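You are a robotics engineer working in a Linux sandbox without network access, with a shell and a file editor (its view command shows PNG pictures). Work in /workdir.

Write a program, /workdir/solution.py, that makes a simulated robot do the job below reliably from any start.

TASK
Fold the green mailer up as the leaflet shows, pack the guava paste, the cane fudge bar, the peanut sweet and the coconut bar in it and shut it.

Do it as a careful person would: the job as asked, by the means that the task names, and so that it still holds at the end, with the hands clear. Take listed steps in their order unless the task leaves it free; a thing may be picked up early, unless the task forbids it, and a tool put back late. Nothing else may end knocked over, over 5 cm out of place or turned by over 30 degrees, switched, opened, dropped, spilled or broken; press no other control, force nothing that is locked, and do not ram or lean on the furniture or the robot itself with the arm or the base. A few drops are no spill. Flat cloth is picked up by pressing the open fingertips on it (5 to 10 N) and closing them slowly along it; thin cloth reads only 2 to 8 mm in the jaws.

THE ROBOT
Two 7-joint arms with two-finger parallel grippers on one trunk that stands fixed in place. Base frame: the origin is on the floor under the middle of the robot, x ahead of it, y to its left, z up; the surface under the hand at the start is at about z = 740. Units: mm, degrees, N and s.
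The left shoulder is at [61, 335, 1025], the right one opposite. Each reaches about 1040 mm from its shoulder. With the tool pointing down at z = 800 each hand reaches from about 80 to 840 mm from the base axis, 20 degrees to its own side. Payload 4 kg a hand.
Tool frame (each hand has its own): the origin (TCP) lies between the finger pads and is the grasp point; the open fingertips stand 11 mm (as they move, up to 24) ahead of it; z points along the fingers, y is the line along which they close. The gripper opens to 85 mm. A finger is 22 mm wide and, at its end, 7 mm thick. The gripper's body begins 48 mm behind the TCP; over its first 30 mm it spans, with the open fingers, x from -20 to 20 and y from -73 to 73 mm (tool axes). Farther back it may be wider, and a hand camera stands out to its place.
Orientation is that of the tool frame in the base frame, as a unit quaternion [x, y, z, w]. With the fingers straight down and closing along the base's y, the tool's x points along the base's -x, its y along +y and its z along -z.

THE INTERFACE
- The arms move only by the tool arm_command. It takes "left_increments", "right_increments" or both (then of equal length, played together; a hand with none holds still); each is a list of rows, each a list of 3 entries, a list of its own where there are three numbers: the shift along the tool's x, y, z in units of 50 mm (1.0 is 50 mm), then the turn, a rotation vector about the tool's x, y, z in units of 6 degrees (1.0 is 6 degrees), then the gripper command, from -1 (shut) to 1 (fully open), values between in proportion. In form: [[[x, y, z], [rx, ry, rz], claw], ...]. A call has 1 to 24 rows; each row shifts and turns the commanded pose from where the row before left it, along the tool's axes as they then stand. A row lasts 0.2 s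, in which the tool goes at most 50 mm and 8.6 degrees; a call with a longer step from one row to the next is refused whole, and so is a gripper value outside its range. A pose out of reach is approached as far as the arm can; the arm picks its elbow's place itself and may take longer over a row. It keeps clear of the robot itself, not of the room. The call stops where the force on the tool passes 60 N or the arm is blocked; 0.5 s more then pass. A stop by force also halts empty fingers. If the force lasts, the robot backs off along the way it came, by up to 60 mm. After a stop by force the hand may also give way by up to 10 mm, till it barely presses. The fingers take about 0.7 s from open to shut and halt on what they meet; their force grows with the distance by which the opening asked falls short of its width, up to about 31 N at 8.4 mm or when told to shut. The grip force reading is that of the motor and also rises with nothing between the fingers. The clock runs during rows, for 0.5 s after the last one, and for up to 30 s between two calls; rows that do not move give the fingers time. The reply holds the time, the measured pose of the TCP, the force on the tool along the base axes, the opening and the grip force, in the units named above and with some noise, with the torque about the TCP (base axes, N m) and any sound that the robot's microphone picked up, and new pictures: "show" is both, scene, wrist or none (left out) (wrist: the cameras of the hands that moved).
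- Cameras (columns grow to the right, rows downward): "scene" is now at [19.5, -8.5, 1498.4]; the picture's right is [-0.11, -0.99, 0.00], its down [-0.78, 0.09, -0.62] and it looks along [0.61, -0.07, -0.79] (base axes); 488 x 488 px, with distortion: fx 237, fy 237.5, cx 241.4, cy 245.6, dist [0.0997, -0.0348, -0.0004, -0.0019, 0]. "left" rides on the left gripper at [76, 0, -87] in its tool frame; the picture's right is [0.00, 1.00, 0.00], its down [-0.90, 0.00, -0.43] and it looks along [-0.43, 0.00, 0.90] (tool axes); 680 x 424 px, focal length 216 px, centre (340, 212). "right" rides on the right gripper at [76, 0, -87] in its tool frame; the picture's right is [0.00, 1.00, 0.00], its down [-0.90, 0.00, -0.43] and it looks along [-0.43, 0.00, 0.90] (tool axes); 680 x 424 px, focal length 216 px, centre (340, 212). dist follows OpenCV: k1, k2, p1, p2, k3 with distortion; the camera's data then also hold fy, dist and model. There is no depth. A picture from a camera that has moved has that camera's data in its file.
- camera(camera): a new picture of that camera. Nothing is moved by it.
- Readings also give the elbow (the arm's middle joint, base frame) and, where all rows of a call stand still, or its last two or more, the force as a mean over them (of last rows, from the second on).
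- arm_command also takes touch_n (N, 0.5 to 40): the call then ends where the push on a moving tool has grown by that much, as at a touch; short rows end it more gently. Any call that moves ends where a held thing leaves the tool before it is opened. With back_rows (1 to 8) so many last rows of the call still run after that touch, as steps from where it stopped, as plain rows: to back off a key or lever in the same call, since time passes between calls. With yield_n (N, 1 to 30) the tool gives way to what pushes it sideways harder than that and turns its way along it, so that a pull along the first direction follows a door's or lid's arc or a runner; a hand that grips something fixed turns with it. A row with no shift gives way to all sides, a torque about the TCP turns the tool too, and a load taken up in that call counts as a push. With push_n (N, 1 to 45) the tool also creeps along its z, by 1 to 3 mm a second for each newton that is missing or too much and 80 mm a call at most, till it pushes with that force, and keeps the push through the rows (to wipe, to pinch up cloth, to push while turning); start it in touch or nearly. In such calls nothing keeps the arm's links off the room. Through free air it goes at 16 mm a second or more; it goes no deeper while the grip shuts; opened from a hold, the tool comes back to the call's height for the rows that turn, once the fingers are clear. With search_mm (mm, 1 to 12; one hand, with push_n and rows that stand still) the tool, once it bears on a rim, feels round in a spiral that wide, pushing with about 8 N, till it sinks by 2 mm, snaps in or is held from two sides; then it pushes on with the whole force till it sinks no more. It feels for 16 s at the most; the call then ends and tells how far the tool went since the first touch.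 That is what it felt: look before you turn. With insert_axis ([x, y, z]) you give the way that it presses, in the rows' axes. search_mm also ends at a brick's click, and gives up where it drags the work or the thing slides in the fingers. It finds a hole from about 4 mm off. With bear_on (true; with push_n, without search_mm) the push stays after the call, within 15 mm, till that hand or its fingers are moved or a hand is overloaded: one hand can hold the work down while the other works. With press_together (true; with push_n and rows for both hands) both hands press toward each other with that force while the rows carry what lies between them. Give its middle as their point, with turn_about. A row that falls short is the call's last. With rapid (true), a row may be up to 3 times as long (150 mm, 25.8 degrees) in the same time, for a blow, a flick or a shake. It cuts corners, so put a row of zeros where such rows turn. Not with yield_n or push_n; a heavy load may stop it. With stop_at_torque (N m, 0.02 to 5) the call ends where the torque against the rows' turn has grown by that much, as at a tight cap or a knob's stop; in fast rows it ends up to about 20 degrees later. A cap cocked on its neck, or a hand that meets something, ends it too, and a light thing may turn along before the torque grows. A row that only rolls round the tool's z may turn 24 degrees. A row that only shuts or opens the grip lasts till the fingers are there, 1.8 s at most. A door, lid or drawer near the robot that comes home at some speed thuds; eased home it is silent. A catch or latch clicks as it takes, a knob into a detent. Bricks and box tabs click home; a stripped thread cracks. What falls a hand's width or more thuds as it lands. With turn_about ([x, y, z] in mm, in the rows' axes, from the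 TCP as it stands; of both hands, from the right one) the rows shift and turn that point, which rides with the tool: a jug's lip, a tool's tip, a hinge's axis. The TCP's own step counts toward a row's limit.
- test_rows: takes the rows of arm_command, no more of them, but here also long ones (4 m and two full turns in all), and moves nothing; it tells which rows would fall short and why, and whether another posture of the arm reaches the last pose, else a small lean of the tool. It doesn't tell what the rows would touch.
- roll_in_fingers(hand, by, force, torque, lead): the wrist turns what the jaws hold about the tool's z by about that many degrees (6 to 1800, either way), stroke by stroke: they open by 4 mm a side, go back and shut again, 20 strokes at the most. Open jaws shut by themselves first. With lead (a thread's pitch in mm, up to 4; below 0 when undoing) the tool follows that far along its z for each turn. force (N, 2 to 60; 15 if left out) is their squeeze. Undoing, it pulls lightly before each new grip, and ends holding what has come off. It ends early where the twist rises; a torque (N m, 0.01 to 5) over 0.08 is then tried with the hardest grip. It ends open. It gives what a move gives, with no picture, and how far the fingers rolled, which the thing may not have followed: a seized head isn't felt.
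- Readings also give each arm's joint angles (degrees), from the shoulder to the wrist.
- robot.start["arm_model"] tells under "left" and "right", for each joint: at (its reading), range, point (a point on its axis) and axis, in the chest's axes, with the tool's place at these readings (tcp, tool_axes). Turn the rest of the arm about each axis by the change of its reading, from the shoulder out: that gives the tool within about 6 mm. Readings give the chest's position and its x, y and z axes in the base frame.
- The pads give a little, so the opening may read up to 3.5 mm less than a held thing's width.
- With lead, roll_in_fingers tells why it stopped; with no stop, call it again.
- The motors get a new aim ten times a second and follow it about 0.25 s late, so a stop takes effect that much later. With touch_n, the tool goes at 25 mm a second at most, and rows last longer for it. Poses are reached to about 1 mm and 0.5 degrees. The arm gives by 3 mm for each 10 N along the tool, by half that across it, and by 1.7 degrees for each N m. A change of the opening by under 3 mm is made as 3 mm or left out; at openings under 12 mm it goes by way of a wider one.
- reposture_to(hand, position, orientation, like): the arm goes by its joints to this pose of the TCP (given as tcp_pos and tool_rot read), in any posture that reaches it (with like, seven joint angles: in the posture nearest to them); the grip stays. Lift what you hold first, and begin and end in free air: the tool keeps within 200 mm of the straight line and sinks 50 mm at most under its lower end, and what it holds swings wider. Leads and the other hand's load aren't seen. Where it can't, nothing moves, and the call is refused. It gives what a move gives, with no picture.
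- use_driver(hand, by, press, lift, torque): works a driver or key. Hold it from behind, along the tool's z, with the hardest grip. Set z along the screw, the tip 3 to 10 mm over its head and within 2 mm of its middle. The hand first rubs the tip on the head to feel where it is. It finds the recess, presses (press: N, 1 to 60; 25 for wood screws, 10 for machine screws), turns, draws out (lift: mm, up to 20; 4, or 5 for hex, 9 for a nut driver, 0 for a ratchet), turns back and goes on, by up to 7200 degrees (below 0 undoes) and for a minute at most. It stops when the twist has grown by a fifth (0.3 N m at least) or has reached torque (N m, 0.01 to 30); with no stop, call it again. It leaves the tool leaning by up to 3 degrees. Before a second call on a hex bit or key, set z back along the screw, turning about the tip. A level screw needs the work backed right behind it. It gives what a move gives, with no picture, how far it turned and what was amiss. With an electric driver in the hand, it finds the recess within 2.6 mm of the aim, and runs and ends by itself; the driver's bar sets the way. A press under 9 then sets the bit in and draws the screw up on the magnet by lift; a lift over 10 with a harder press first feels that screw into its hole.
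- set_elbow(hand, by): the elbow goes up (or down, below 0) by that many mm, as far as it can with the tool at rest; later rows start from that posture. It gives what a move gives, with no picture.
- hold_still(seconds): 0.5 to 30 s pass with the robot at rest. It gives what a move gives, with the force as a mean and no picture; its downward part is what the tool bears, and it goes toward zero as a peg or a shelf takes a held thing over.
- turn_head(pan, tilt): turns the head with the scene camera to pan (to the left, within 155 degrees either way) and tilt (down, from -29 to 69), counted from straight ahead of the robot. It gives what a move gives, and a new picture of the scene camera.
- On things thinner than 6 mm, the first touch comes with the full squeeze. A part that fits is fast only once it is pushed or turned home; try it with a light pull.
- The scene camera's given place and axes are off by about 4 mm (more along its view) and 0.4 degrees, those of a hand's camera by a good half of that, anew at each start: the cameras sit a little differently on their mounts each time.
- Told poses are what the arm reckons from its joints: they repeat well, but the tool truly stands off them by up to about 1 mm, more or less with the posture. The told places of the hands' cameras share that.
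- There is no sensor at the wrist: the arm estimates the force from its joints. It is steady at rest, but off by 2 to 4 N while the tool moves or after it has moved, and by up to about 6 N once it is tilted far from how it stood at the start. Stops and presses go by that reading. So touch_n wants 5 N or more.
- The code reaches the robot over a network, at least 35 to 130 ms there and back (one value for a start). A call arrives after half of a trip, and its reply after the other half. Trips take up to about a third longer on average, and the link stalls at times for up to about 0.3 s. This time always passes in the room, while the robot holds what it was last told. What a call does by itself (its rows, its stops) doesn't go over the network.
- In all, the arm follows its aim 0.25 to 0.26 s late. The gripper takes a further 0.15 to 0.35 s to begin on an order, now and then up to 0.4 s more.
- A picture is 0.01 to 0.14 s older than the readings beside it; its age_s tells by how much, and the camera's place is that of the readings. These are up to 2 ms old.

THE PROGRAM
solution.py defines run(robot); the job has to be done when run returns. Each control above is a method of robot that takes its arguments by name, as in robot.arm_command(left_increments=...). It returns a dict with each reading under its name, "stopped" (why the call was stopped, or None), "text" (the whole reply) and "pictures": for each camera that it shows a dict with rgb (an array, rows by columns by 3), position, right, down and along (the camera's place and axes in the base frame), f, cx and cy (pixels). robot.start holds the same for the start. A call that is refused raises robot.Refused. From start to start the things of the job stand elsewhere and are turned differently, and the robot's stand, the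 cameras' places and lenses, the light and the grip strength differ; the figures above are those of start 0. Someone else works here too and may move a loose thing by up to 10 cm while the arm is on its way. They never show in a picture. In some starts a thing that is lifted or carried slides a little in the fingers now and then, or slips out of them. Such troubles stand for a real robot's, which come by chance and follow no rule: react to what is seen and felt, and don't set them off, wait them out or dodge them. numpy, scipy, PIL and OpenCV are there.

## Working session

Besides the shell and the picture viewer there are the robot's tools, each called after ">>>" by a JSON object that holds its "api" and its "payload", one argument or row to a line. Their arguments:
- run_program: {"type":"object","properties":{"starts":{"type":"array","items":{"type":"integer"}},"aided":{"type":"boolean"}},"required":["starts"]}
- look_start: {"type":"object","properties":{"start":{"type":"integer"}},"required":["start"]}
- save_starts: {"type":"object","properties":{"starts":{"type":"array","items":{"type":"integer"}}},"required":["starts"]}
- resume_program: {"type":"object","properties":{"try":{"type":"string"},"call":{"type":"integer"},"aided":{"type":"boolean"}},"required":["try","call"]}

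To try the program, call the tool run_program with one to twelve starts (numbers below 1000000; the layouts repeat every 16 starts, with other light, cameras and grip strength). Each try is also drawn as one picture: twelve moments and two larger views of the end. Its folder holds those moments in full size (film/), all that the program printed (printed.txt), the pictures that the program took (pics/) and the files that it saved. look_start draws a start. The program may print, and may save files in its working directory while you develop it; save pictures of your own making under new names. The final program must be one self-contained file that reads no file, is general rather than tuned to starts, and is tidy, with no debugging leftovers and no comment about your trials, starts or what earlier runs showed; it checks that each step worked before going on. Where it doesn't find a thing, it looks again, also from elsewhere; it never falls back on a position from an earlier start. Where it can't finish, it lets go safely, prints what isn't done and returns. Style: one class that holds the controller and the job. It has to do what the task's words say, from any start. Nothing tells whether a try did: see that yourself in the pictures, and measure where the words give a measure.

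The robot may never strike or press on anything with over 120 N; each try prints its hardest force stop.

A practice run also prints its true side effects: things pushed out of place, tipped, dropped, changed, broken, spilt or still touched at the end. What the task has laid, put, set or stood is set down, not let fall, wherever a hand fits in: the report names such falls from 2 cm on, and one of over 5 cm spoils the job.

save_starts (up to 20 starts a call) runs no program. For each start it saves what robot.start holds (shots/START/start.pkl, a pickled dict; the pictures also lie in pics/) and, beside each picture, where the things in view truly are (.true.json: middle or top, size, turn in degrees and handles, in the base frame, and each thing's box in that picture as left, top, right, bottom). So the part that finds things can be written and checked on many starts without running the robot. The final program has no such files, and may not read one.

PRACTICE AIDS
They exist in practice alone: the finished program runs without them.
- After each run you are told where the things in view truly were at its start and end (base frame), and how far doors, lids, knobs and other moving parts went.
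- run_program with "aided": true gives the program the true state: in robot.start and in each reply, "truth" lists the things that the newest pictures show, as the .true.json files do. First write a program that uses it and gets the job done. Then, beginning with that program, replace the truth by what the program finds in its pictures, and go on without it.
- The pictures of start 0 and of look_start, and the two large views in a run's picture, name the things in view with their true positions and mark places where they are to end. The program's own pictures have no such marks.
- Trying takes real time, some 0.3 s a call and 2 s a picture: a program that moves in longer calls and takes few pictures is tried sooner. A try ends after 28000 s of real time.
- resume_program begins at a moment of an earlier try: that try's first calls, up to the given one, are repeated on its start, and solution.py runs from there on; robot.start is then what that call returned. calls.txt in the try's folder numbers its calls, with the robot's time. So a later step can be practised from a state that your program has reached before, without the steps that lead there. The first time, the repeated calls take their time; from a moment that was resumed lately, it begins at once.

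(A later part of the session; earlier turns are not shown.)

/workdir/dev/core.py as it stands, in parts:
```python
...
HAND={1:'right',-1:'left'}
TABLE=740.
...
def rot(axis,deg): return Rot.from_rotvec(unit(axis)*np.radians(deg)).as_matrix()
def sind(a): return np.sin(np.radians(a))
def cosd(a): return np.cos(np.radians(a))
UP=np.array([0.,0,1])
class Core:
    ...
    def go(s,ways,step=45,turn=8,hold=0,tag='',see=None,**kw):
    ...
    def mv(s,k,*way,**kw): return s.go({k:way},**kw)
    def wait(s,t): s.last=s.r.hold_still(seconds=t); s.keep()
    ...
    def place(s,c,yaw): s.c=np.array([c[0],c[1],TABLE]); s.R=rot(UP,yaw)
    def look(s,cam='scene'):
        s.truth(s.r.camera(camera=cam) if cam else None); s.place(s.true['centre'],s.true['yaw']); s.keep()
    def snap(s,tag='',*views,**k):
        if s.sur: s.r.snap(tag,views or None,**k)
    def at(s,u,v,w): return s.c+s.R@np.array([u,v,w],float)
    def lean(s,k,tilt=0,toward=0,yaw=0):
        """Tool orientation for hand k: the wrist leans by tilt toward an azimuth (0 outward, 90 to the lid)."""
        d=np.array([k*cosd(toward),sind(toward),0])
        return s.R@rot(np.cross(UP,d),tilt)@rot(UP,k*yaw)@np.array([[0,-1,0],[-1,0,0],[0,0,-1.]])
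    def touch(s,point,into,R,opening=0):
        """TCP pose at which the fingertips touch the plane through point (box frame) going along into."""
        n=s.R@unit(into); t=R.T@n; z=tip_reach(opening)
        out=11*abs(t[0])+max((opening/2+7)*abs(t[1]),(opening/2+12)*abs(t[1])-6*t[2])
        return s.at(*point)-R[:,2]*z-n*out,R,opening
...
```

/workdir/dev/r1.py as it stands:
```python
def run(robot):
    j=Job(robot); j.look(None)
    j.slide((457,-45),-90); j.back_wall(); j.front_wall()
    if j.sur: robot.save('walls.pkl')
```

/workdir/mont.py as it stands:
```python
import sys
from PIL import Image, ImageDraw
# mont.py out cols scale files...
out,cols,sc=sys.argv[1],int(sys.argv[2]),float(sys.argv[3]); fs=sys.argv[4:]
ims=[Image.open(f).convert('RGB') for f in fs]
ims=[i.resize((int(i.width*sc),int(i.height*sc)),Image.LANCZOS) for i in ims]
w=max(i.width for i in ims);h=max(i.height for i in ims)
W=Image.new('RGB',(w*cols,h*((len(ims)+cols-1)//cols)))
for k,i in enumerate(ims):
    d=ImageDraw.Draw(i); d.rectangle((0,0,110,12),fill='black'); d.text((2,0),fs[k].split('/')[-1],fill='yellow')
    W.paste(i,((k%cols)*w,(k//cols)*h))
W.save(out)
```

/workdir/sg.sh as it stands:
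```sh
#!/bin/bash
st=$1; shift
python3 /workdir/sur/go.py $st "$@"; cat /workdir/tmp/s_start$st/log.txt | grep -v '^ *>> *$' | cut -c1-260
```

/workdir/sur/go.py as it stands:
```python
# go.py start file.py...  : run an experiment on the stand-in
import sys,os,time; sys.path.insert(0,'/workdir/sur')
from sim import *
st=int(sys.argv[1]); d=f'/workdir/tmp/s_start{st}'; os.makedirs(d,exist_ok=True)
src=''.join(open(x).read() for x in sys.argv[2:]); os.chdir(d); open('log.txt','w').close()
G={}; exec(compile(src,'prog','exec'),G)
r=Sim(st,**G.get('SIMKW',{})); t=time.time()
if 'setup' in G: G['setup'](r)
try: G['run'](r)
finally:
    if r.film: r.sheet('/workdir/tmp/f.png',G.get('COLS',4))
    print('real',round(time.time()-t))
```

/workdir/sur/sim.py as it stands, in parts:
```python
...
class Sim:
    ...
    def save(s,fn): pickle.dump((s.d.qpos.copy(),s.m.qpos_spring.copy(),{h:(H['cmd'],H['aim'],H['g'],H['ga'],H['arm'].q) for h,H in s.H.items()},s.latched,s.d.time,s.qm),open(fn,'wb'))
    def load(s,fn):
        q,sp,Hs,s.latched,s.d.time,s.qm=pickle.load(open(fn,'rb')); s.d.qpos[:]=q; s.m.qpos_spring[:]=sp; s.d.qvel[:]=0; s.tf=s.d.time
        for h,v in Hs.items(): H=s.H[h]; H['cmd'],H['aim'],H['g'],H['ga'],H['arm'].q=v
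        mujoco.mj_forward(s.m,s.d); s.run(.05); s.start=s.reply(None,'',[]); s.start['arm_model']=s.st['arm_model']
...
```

View /workdir/tmp/f.png

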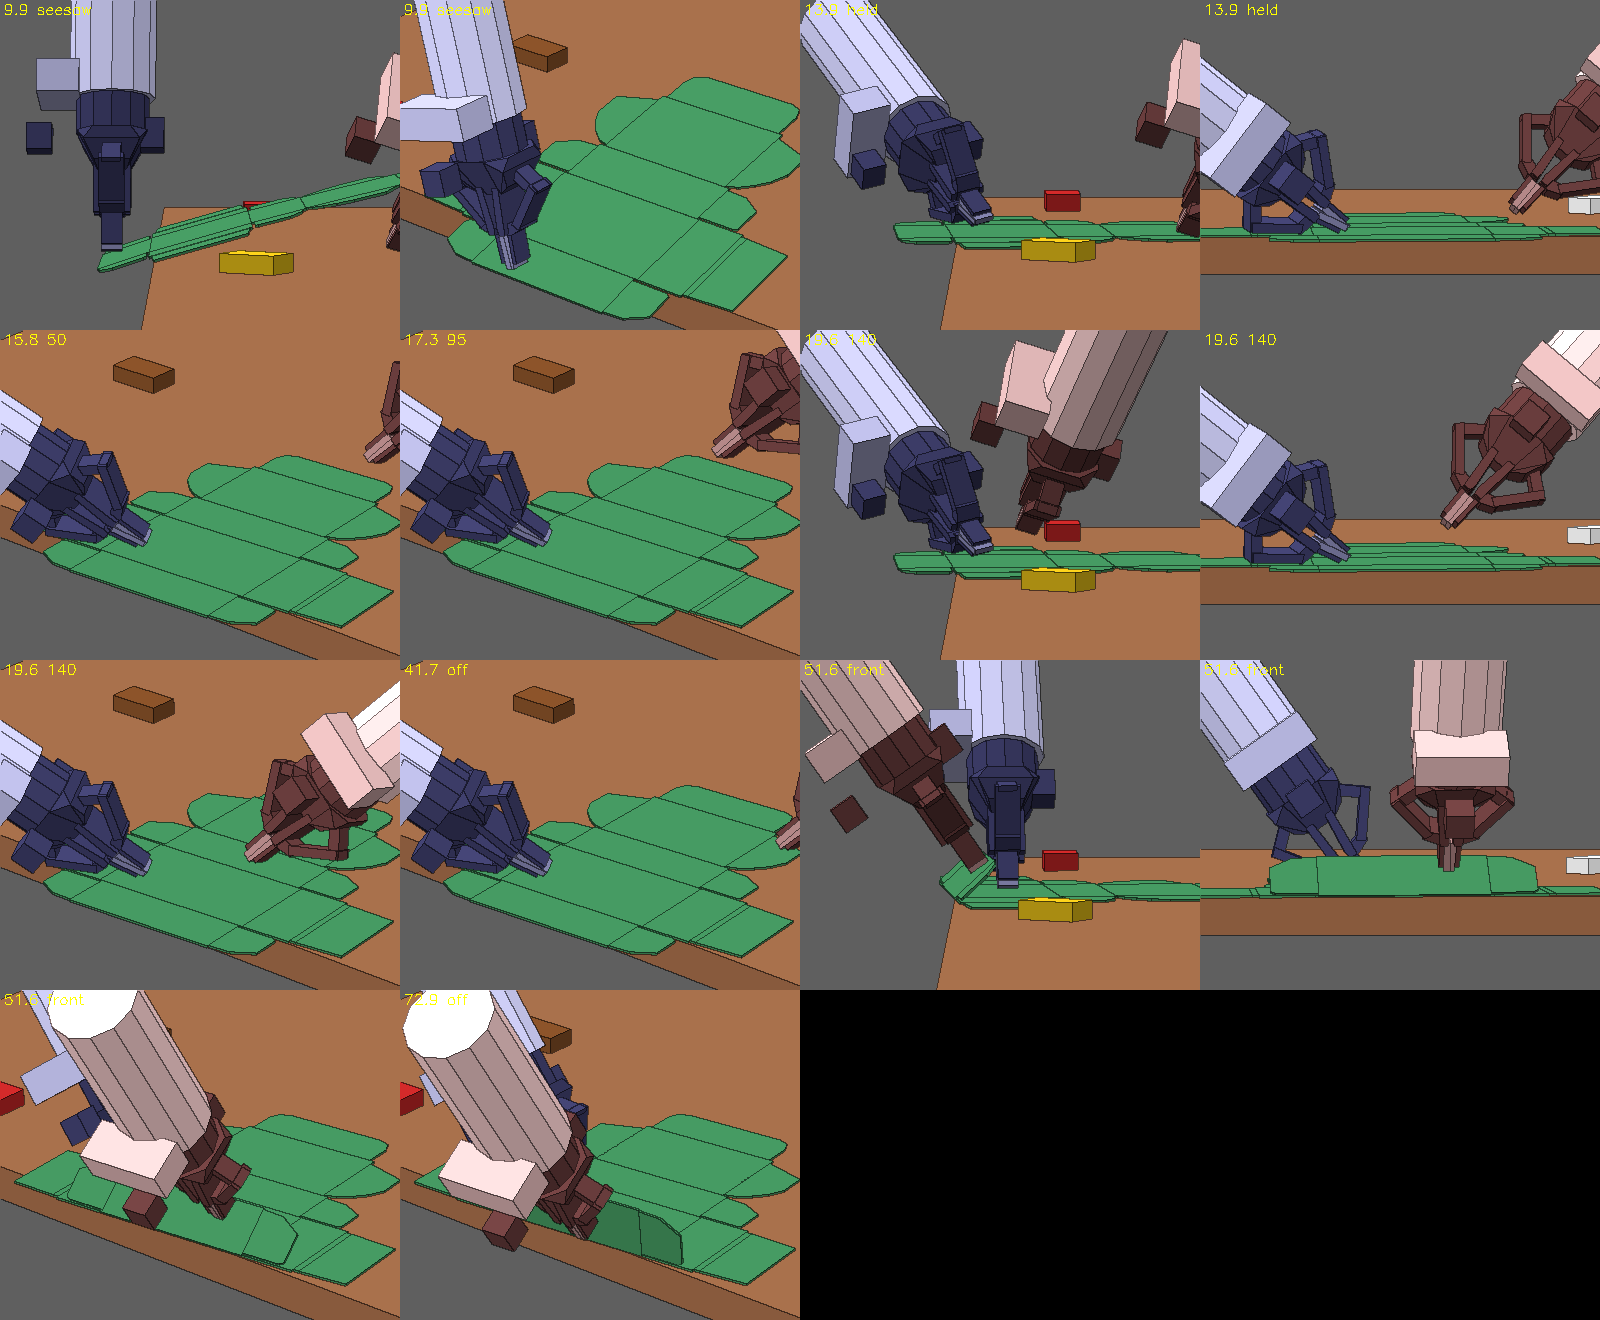

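```bash
cd /workdir; cat > dev/steps.py <<'EOF'
class Job(Core):
    def press(s,k,u,v,R,depth=15,above=30,**kw):
        s.mv(k,s.touch((u,v,above),-UP,R),s.touch((u,v,8),-UP,R),tag='to hold')
        s.mv(k,s.touch((u,v,2.5-depth),-UP,R),step=10,tag='hold',**kw)
    def rise(s,k,by): return (s.cmd[k][0]+UP*by,)
    def slide(s,c,yaw):
        R={k:s.lean(k,0,0,0) for k in HAND}
        two=lambda w:{k:[(s.at(125*k,10,w+24.2),R[k],0)] for k in HAND}
        s.go(two(25),tag='over'); s.go(two(-6),step=12,tag='press')
        for i in range(4):
            d=np.r_[c,TABLE]-s.c; a=yaw-np.degrees(np.arctan2(s.R[1,0],s.R[0,0]))
            if np.linalg.norm(d)<4 and abs(a)<1.5: break
            Q=rot(UP,a*1.1); s.go({k:[(s.c+d*1.1+Q@(s.cmd[k][0]-s.c),)] for k in HAND},step=15,tag='slide',see='scene'); s.place(s.true['centre'],s.true['yaw'])
        s.go({k:[s.rise(k,50)] for k in HAND},tag='up')
    def back_wall(s):
        RL=s.lean(-1,20,-90); RR=s.lean(1,62,10,-80); R2=s.lean(1,50,30,-60); R3=s.lean(1,30,30,-30)
        s.go({-1:[s.touch((-15,-97,30),-UP,RL)],1:[s.touch((175,190,70),-UP,RR),s.touch((160,186,4),-UP,RR)]},tag='a')
        s.mv(-1,s.touch((-15,-97,-11),-UP,RL),step=8,tag='seesaw',see='both')
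        s.mv(1,s.touch((108,176,4),-UP,RR),step=25,tag='under')
        RH=s.lean(-1,57,-90)
        s.mv(-1,s.touch((-15,-97,30),-UP,RL),step=15,tag='let down!')
        s.press(-1,-10,-12,RH,above=40); s.look(); s.snap('held',(0,3))
        def arc(a,u,r,R): n=np.array([0,-sind(a),cosd(a)]); return s.touch(np.array([u,54+r*cosd(a),1.25+r*sind(a)])-1.25*n,n,R)
        s.mv(1,*[arc(a,105,128,RR) for a in(20,35,50)],step=15,tag='50',see='wrist')
        s.mv(1,arc(65,108,128,RR),arc(80,108,126,RR),arc(95,108,122,R2),step=20,tag='95',see='wrist'); s.snap('95')
        s.mv(1,arc(105,85,100,R2),arc(115,60,70,R3),arc(122,45,50,R3),arc(130,45,46,R3),arc(142,45,46,R3),step=15,tag='140',see='both'); s.snap('140',(90,3))
        s.wait(20)
        s.mv(1,arc(120,45,46,R3),arc(100,60,46,R2),arc(80,110,60,R2),arc(70,175,70,R2),step=20,tag='off',see='both')
    def front_wall(s):
        RH=s.lean(-1,35,0,0); RR=s.lean(1,35,-90,0)
        s.go({-1:[s.rise(-1,25),s.touch((-40,-10,40),-UP,s.lean(-1,35,-30)),s.touch((-35,16,30),-UP,RH)],1:[s.touch((230,40,110),-UP,s.lean(1,30,0)),s.touch((150,-80,110),-UP,s.lean(1,10,-90)),s.touch((40,-135,40),-UP,RR)]},tag='a')
        s.press(-1,-35,16,RH); s.look()
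        def arc(a,r=44): n=np.array([0,sind(a),cosd(a)]); return s.touch(np.array([40,-54-r*cosd(a),1.25+r*sind(a)])-1.25*n,n,RR)
        P=lambda v,w:(s.at(40,v,w)-RR@[-11,0,24.2],RR)
        s.mv(1,P(-122,0),P(-100,-28),step=20,tag='below'); s.mv(1,P(-92,-28),P(-92,14),*[arc(a) for a in range(45,136,15)],arc(143),step=12,tag='140',see='both'); s.snap('front',(0,3))
        s.wait(20)
        s.mv(1,*[arc(a) for a in(120,100,80,60)],step=20,tag='off',see='both')
    def ear(s,k,e,wall=84,top=160):
        """Ear on side k at end e (-1 front, 1 back)."""
        up=np.array([0,e*cosd(wall),sind(wall)]); inn=np.array([0,-e*sind(wall),cosd(wall)]); out=np.array([k,0,0.])
        def arc(a,r=36):
            d=out*cosd(a)+inn*sind(a); n=inn*cosd(a)-out*sind(a)
            p=np.array([89.5*k,54*e,1.25])+up*17+d*r-1.25*n
            return s.touch(p,n,s.lean(k,*EARS[e](a)))
        a0=arc(-25); s.mv(k,(a0[0]+s.R@[k*50*(e>0),0,70],*a0[1:]),(a0[0]+s.R@[k*30*(e>0),0,0],),a0,tag='to ear')
        s.mv(k,*[arc(a) for a in range(0,91,15)],step=15,tag='90',see='wrist'); s.snap(f'ear {e}',(0,89),span=320)
        s.mv(k,*[arc(a) for a in range(105,top,15)],arc(top),step=15,tag='top',hold=2,see='both'); s.snap(f'ear {e}',(0,89),span=320)
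        s.mv(k,*[arc(a) for a in range(top-25,64,-25)],arc(60),step=20,tag='off',see='both')
        s.mv(k,(s.cmd[k][0]+s.R@[k*45,0,10],),s.rise(k,70),tag='up')
EARS={-1:lambda a:(20,0,0),1:lambda a:(35,np.interp(a,[0,60,150],[20,0,-50]),np.interp(a,[0,150],[0,-40]))}
EOF
cat > dev/r2.py <<'EOF'
def setup(r): r.load('walls.pkl')
def run(robot):
    j=Job(robot); j.cmd={k:robot.H[HAND[k]]['cmd'] for k in HAND}; j.grip={1:0,-1:0}; j.look(None)
    j.mv(1,j.rise(1,70),tag='up')
    j.ear(1,-1); j.ear(1,1)
    robot.save('ears1.pkl')
EOF
sed -i 's/(457,-45)/(457,0)/' dev/r1.py
cat > flt.sh <<'EOF'
#!/bin/bash
# drop routine lines
sed -E 's/ (R|L) e=-?0,-?0,-?0 F=-?0,-?0,-?0//g; s/base\/[lr].pad [0-9.]+;? ?//; s/left /L/g; s/right /R/g; s/ wall//g' | grep -vE '^\[[^]]*\] [0-9.]+$|contacts: *$'
EOF
chmod +x flt.sh; ./sg.sh 10 dev/core.py dev/steps.py dev/r1.py | tail -n +14 | ./flt.sh; cp tmp/f.png tmp/f1.png; ./sg.sh 10 dev/core.py dev/steps.py dev/r2.py | ./flt.sh; python3 mont.py tmp/f.png 1 0.8 tmp/f1.png tmp/f.png
```

```text
[seesaw] 11.1 L e=0,0,1 F=-0,0,1
    >> contacts: front/l.pad 1.0
      = [452.8, 1.1, 749.1] -90.2 tilt 9.7 fro=-3 bac=-1 lid=-1
    >> contacts: front/l.pad 0.9
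    >> near: r.alink/Rlid wing 5; r.afollower/Rlid wing 4
    >> contacts: front/l.pad 0.5
    >> near: r.alink/Rlid wing 5; r.afollower/Rlid wing 4
      = [452.9, 1.2, 748.9] -90.2 tilt 9.0 Rlidwin=1
    >> contacts: r.back/Rlid wing 0.8; 
    >> near: r.alink/Rlid wing 0; r.afollower/Rlid wing 4
[hold] 15.3 L e=-0,0,14 F=-0,1,25
    >> contacts: r.back/Rlid wing 1.8; 
    >> near: r.alink/Rlid wing 6; r.afollower/Rlid wing 5
      = [453.4, 1.4, 741.2] -90.1 tilt 0.1 bac=10 lid=6 Rlidwin=9
[50] 17.2 R e=0,0,-1 F=0,1,-1
    >> contacts: r.back/Rlid wing 2.6
    >> near: r.afollower/Rlid wing 5; r.blink/Rlid wing 0; r.bfollower/Rlid wing 4
      = [453.3, 1.5, 741.2] -90.0 tilt 0.1 bac=44 lid=8 Rlidwin=8
[95] 18.9 R e=-0,1,0 F=-0,1,0
    >> contacts: r.back/Rlid wing 2.0
      = [453.2, 1.5, 741.2] -90.1 tilt 0.1 bac=89 lid=7 Rlidwin=4
[140] 21.6 R e=0,1,2 F=1,2,4
    >> contacts: r.back/Rlid wing 2.4; lid/r.back 2.6; lid/r.pad 4.0; back/r.pad 5.2; Rback ear/Router 2.1; Lback ear/Louter 2.1; base/Rback ear 3.3; base/Lback ear 3.3; l.plug/tuck flap 0.4
    >> near: l.plug/tuck flap -0
      = [453.0, 1.5, 741.2] -90.1 bac=138 lid=-1 Rbacear=-1 Lbacear=-1
    >> contacts: base/Rback ear 1.7; base/Lback ear 1.7; back/r.pad 2.6; Rback ear/Router 1.1; Lback ear/Louter 1.1; lid/r.back 1.5; r.coupler/Rlid wing 0.4
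    >> near: r.bcoupler/Rlid wing -0; r.bdriver/Rlid wing 2; r.bfollower/Rlid wing 2
      = [452.0, 1.5, 741.2] -90.5 bac=82
    >> WARN Lj5 limit
    >> near: l.plug/lid 4; l.plug/Llid wing -0
    >> WARN Lj5 limit
    >> near: l.plug/lid 4; l.plug/Llid wing -0
[hold] 50.0 L e=-2,0,11 F=-4,-0,19
    >> WARN Lj5 limit
    >> near: l.plug/lid 5; l.plug/Llid wing -0
      = [452.1, 1.0, 741.2] -90.6 bac=78
    >> near: l.plug/Llid wing -0
[140] 55.6 R e=-0,-2,1 F=-0,-5,2
    >> contacts: front/r.back 4.3; front/r.pad 4.9; Rfront ear/Router 2.0; Lfront ear/Louter 2.0; base/Rfront ear 2.9; base/Lfront ear 2.9
    >> near: l.plug/Llid wing -0; r.alink/front 0; r.afollower/front 4; r.blink/front 0; r.bfollower/front 3
      = [454.6, -0.7, 741.2] -89.2 fro=138 bac=77 Rfroear=-1 Lfroear=-1
    >> contacts: base/Rfront ear 1.8; base/Lfront ear 1.8; front/r.pad 3.2; Rfront ear/Router 1.2; Lfront ear/Louter 1.2
    >> near: l.plug/lid 6; l.plug/Llid wing -0
      = [455.7, -0.7, 741.2] -88.7 fro=84 bac=78
real 3
      = [455.7, -0.7, 741.2] -88.7 fro=84 bac=78
    >> near: l.plug/lid 6; l.plug/Llid wing -0
    >> near: l.plug/lid 6; l.plug/Llid wing -0
[90] 81.7 R e=1,-0,-0 F=2,-1,-0
    >> contacts: l.plug/Llid wing 0.3; r.back/Rfront ear 11.3; r.pad/Rfront ear 2.5; Rfront ear/Router 11.2
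    >> near: l.plug/lid 5; l.plug/Llid wing -0
      = [461.1, 0.5, 741.2] -85.1 fro=92 bac=75 Rfroear=86
[top] 83.4 R e=0,1,0 F=1,1,0
    >> contacts: r.back/Rfront ear 15.8; base/Rfront ear 5.9; r.pad/Rfront ear 2.4
    >> near: l.plug/lid 5; l.plug/Llid wing -0; r.blink/Rfront ear 0
      = [460.3, 0.8, 741.2] -85.4 fro=75 bac=76 Rfroear=165
    >> contacts: r.pad/Rfront ear 1.5; r.back/Rfront ear 0.9
    >> near: l.plug/lid 0; l.plug/Llid wing -0
      = [460.1, 0.7, 741.2] -85.4 fro=83 bac=76 Rfroear=86
    >> near: l.plug/lid 0; l.plug/Llid wing -0
[to ear] 87.3 R e=4,1,0 F=10,2,1 a=2
    >> contacts: l.plug/Llid wing 1.7; r.driver/Rlid wing 4.0; r.coupler/Rlid wing 13.7; r.back/Rback ear 0.8
    >> near: l.plug/lid 0; l.plug/Llid wing -0; r.adriver/Rlid wing -0; r.acoupler/Rlid wing -0
[90] 89.2 R e=1,0,0 F=4,1,0
    >> contacts: r.driver/Rlid wing 3.1; r.coupler/Rlid wing 10.0; l.plug/Llid wing 4.6; r.back/Rback ear 2.0; l.plug/lid 1.1
    >> near: l.plug/lid -0; l.plug/Llid wing -0; r.adriver/Rlid wing -0; r.acoupler/Rlid wing -0
      = [454.4, 2.1, 741.2] -89.2 fro=83 bac=79 Rfroear=85 Rbacear=83 Rlidwin=58 Llidwin=-2
[top] 90.9 R e=1,-0,0 F=2,-1,1
    >> contacts: r.driver/Rlid wing 2.8; l.plug/Llid wing 0.7; r.back/Rback ear 1.5; r.coupler/Rlid wing 2.3; r.pad/Rback ear 2.6
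    >> near: l.plug/lid 4; l.plug/Llid wing -0; r.adriver/Rlid wing -0; r.acoupler/Rlid wing -0; r.blink/Rfront ear 4; r.bfollower/Rfront ear -0; r.bcoupler/Rfront ear -0
      = [454.8, 2.3, 741.2] -89.2 fro=83 bac=76 Rfroear=92 Rbacear=148 Rlidwin=50
    >> contacts: r.pad/Rback ear 1.9; r.back/Rback ear 0.6; r.coupler/Rlid wing 0.5
    >> near: l.plug/Llid wing -0; r.blink/Rfront ear 3; r.bfollower/Rfront ear 2; l.plug/lid 4; r.acoupler/Rlid wing -0; r.adriver/Rlid wing 1
      = [455.0, 2.2, 741.2] -89.2 fro=83 bac=78 Rfroear=85 Rbacear=77 Rlidwin=50
    >> near: l.plug/lid 4; l.plug/Llid wing -0
```

View /workdir/tmp/f.png

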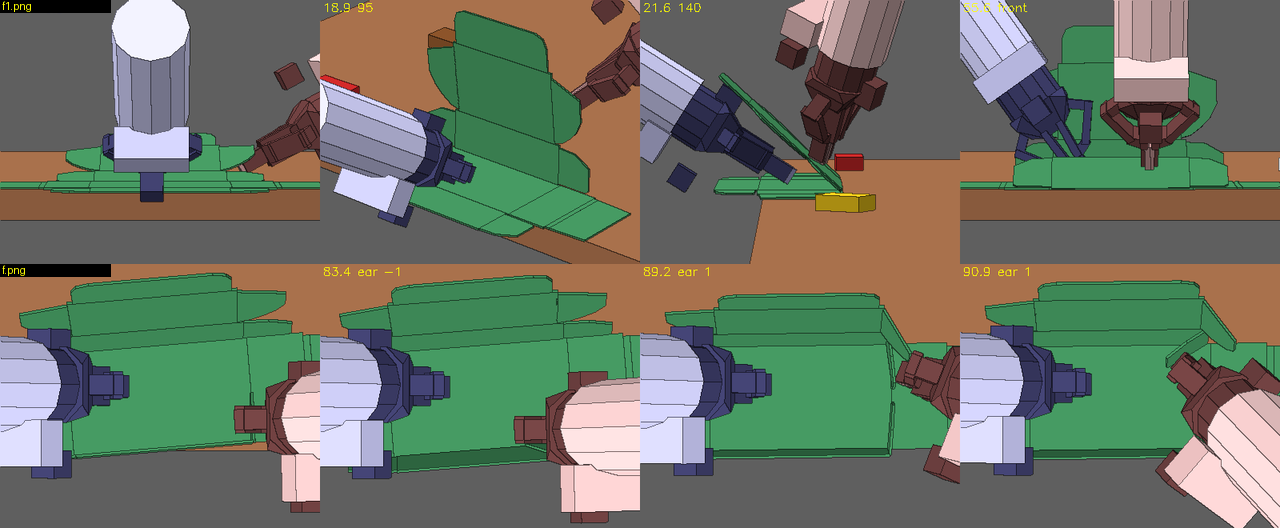

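```bash
cd /workdir; python3 - <<'EOF'
s=open('dev/steps.py').read()
s=s.replace("RH=s.lean(-1,35,0,0); RR=s.lean(1,35,-90,0)","RH=s.lean(-1,42,0,0); RR=s.lean(1,35,-90,0)").replace("(-35,16,30)","(-55,14,30)").replace("s.press(-1,-35,16,RH)","s.press(-1,-55,14,RH)")
s=s.replace("np.array([40,-54-r","np.array([28,-54-r").replace("s.at(40,v,w)","s.at(28,v,w)").replace("(40,-135,40)","(28,-135,40)")
s=s.replace("arc(100,60,46,R2),arc(80,110,60,R2),arc(70,175,70,R2)","arc(100,70,46,R2),arc(85,125,50,R2),arc(70,175,60,R2)")
open('dev/steps.py','w').write(s)
EOF
cat > dev/r2.py <<'EOF'
def setup(r): r.load('walls.pkl')
def run(robot):
    j=Job(robot); j.cmd={k:robot.H[HAND[k]]['cmd'] for k in HAND}; j.grip={1:0,-1:0}; j.look(None)
    j.go({k:[j.rise(k,h)] for k,h in((1,70),(-1,25))},tag='up'); j.press(-1,-35,-10,j.lean(-1,28)); j.look()
    o=j.mv
    def mv(k,*w,**kw):
        if kw.get('tag')=='90':
            for x in w: o(k,x,**kw); j.snap('',(-60,10),span=220,at=j.at(100,-30,40))
        else: o(k,*w,**kw)
    j.mv=mv; j.ear(1,-1)
EOF
./sg.sh 10 dev/core.py dev/steps.py dev/r1.py | tail -n 22 | ./flt.sh | grep -v contacts;  ./sg.sh 10 dev/core.py dev/steps.py dev/r2.py | ./flt.sh; python3 mont.py tmp/f.png 1 0.7 tmp/f.png
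```

```text
    >> WARN Lj5 limit
    >> near: l.plug/Llid wing -0
    >> WARN Lj5 limit
    >> near: l.plug/Llid wing -0
[hold] 49.8 L e=-2,-0,11 F=-4,-0,18
    >> WARN Lj5 limit
    >> near: l.plug/Llid wing -0; l.afollower/Louter 0
      = [452.0, 1.0, 741.2] -90.5 bac=80
    >> near: l.plug/Llid wing -0
[140] 55.4 R e=-0,-1,1 F=-1,-3,2
    >> near: l.plug/Llid wing -0; r.alink/front 0; r.afollower/front 4; r.blink/front 5; r.bfollower/front 3; l.afollower/Louter 0
      = [457.3, -1.5, 741.2] -87.4 fro=136 bac=78
    >> near: l.plug/Llid wing -0; l.afollower/Louter 6
      = [458.3, -1.4, 741.2] -87.0 fro=82 bac=78
real 2
      = [458.3, -1.4, 741.2] -87.0 fro=82 bac=78
    >> contacts: base/l.back 2.6; 
    >> WARN Lj5 limit
    >> near: l.plug/Llid wing -0
[hold] 79.3 L e=-2,0,12 F=-5,-0,20
      = [458.4, -1.8, 741.2] -87.0 fro=82 bac=82
    >> near: r.alink/Rfront ear 5
    >> contacts: r.back/Rfront ear 0.4
    >> near: r.afollower/Rfront ear 6
      = [458.4, -2.1, 741.2] -87.0 fro=86 bac=82 Rfroear=2
[90] 82.6 R e=0,-0,-0 F=0,-1,-0
    >> contacts: r.back/Rfront ear 1.4
      = [458.5, -2.1, 741.2] -87.0 fro=92 bac=82 Rfroear=7
[90] 83.1 R e=0,-1,-0 F=0,-2,-0
    >> contacts: r.back/Rfront ear 2.1; r.pad/Rfront ear 1.3; Rfront ear/Router 1.7
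      = [458.7, -2.2, 741.2] -86.9 fro=97 bac=82 Rfroear=18
[90] 83.6 R e=1,-2,0 F=3,-4,0
    >> contacts: Rfront ear/Router 7.9; r.back/Rfront ear 7.2; r.pad/Rfront ear 0.9
      = [461.4, -1.4, 741.2] -85.1 fro=97 bac=82 Rfroear=22
[90] 84.1 R e=1,-0,-0 F=2,-1,-0
    >> contacts: Rfront ear/Router 7.7; r.back/Rfront ear 7.9
      = [462.6, -0.8, 741.2] -84.2 fro=92 bac=82 Rfroear=44
[90] 84.6 R e=1,-0,-0 F=1,-1,-0
    >> contacts: r.back/Rfront ear 2.4
      = [462.5, -0.8, 741.2] -84.2 fro=92 bac=82 Rfroear=66
[90] 85.1 R e=1,-0,0 F=2,-1,0
    >> contacts: r.back/Rfront ear 2.1
      = [462.5, -0.8, 741.2] -84.2 fro=91 bac=82 Rfroear=87
[top] 86.8 R e=0,0,0 F=1,1,0
    >> contacts: r.back/Rfront ear 6.3; base/Rfront ear 1.6; r.pad/Rfront ear 2.0
    >> near: r.blink/Rfront ear 6
      = [462.3, -0.8, 741.2] -84.2 fro=74 bac=82 Rfroear=163
    >> contacts: r.pad/Rfront ear 1.5; r.back/Rfront ear 1.0
      = [462.2, -0.9, 741.2] -84.1 fro=82 bac=82 Rfroear=85
```

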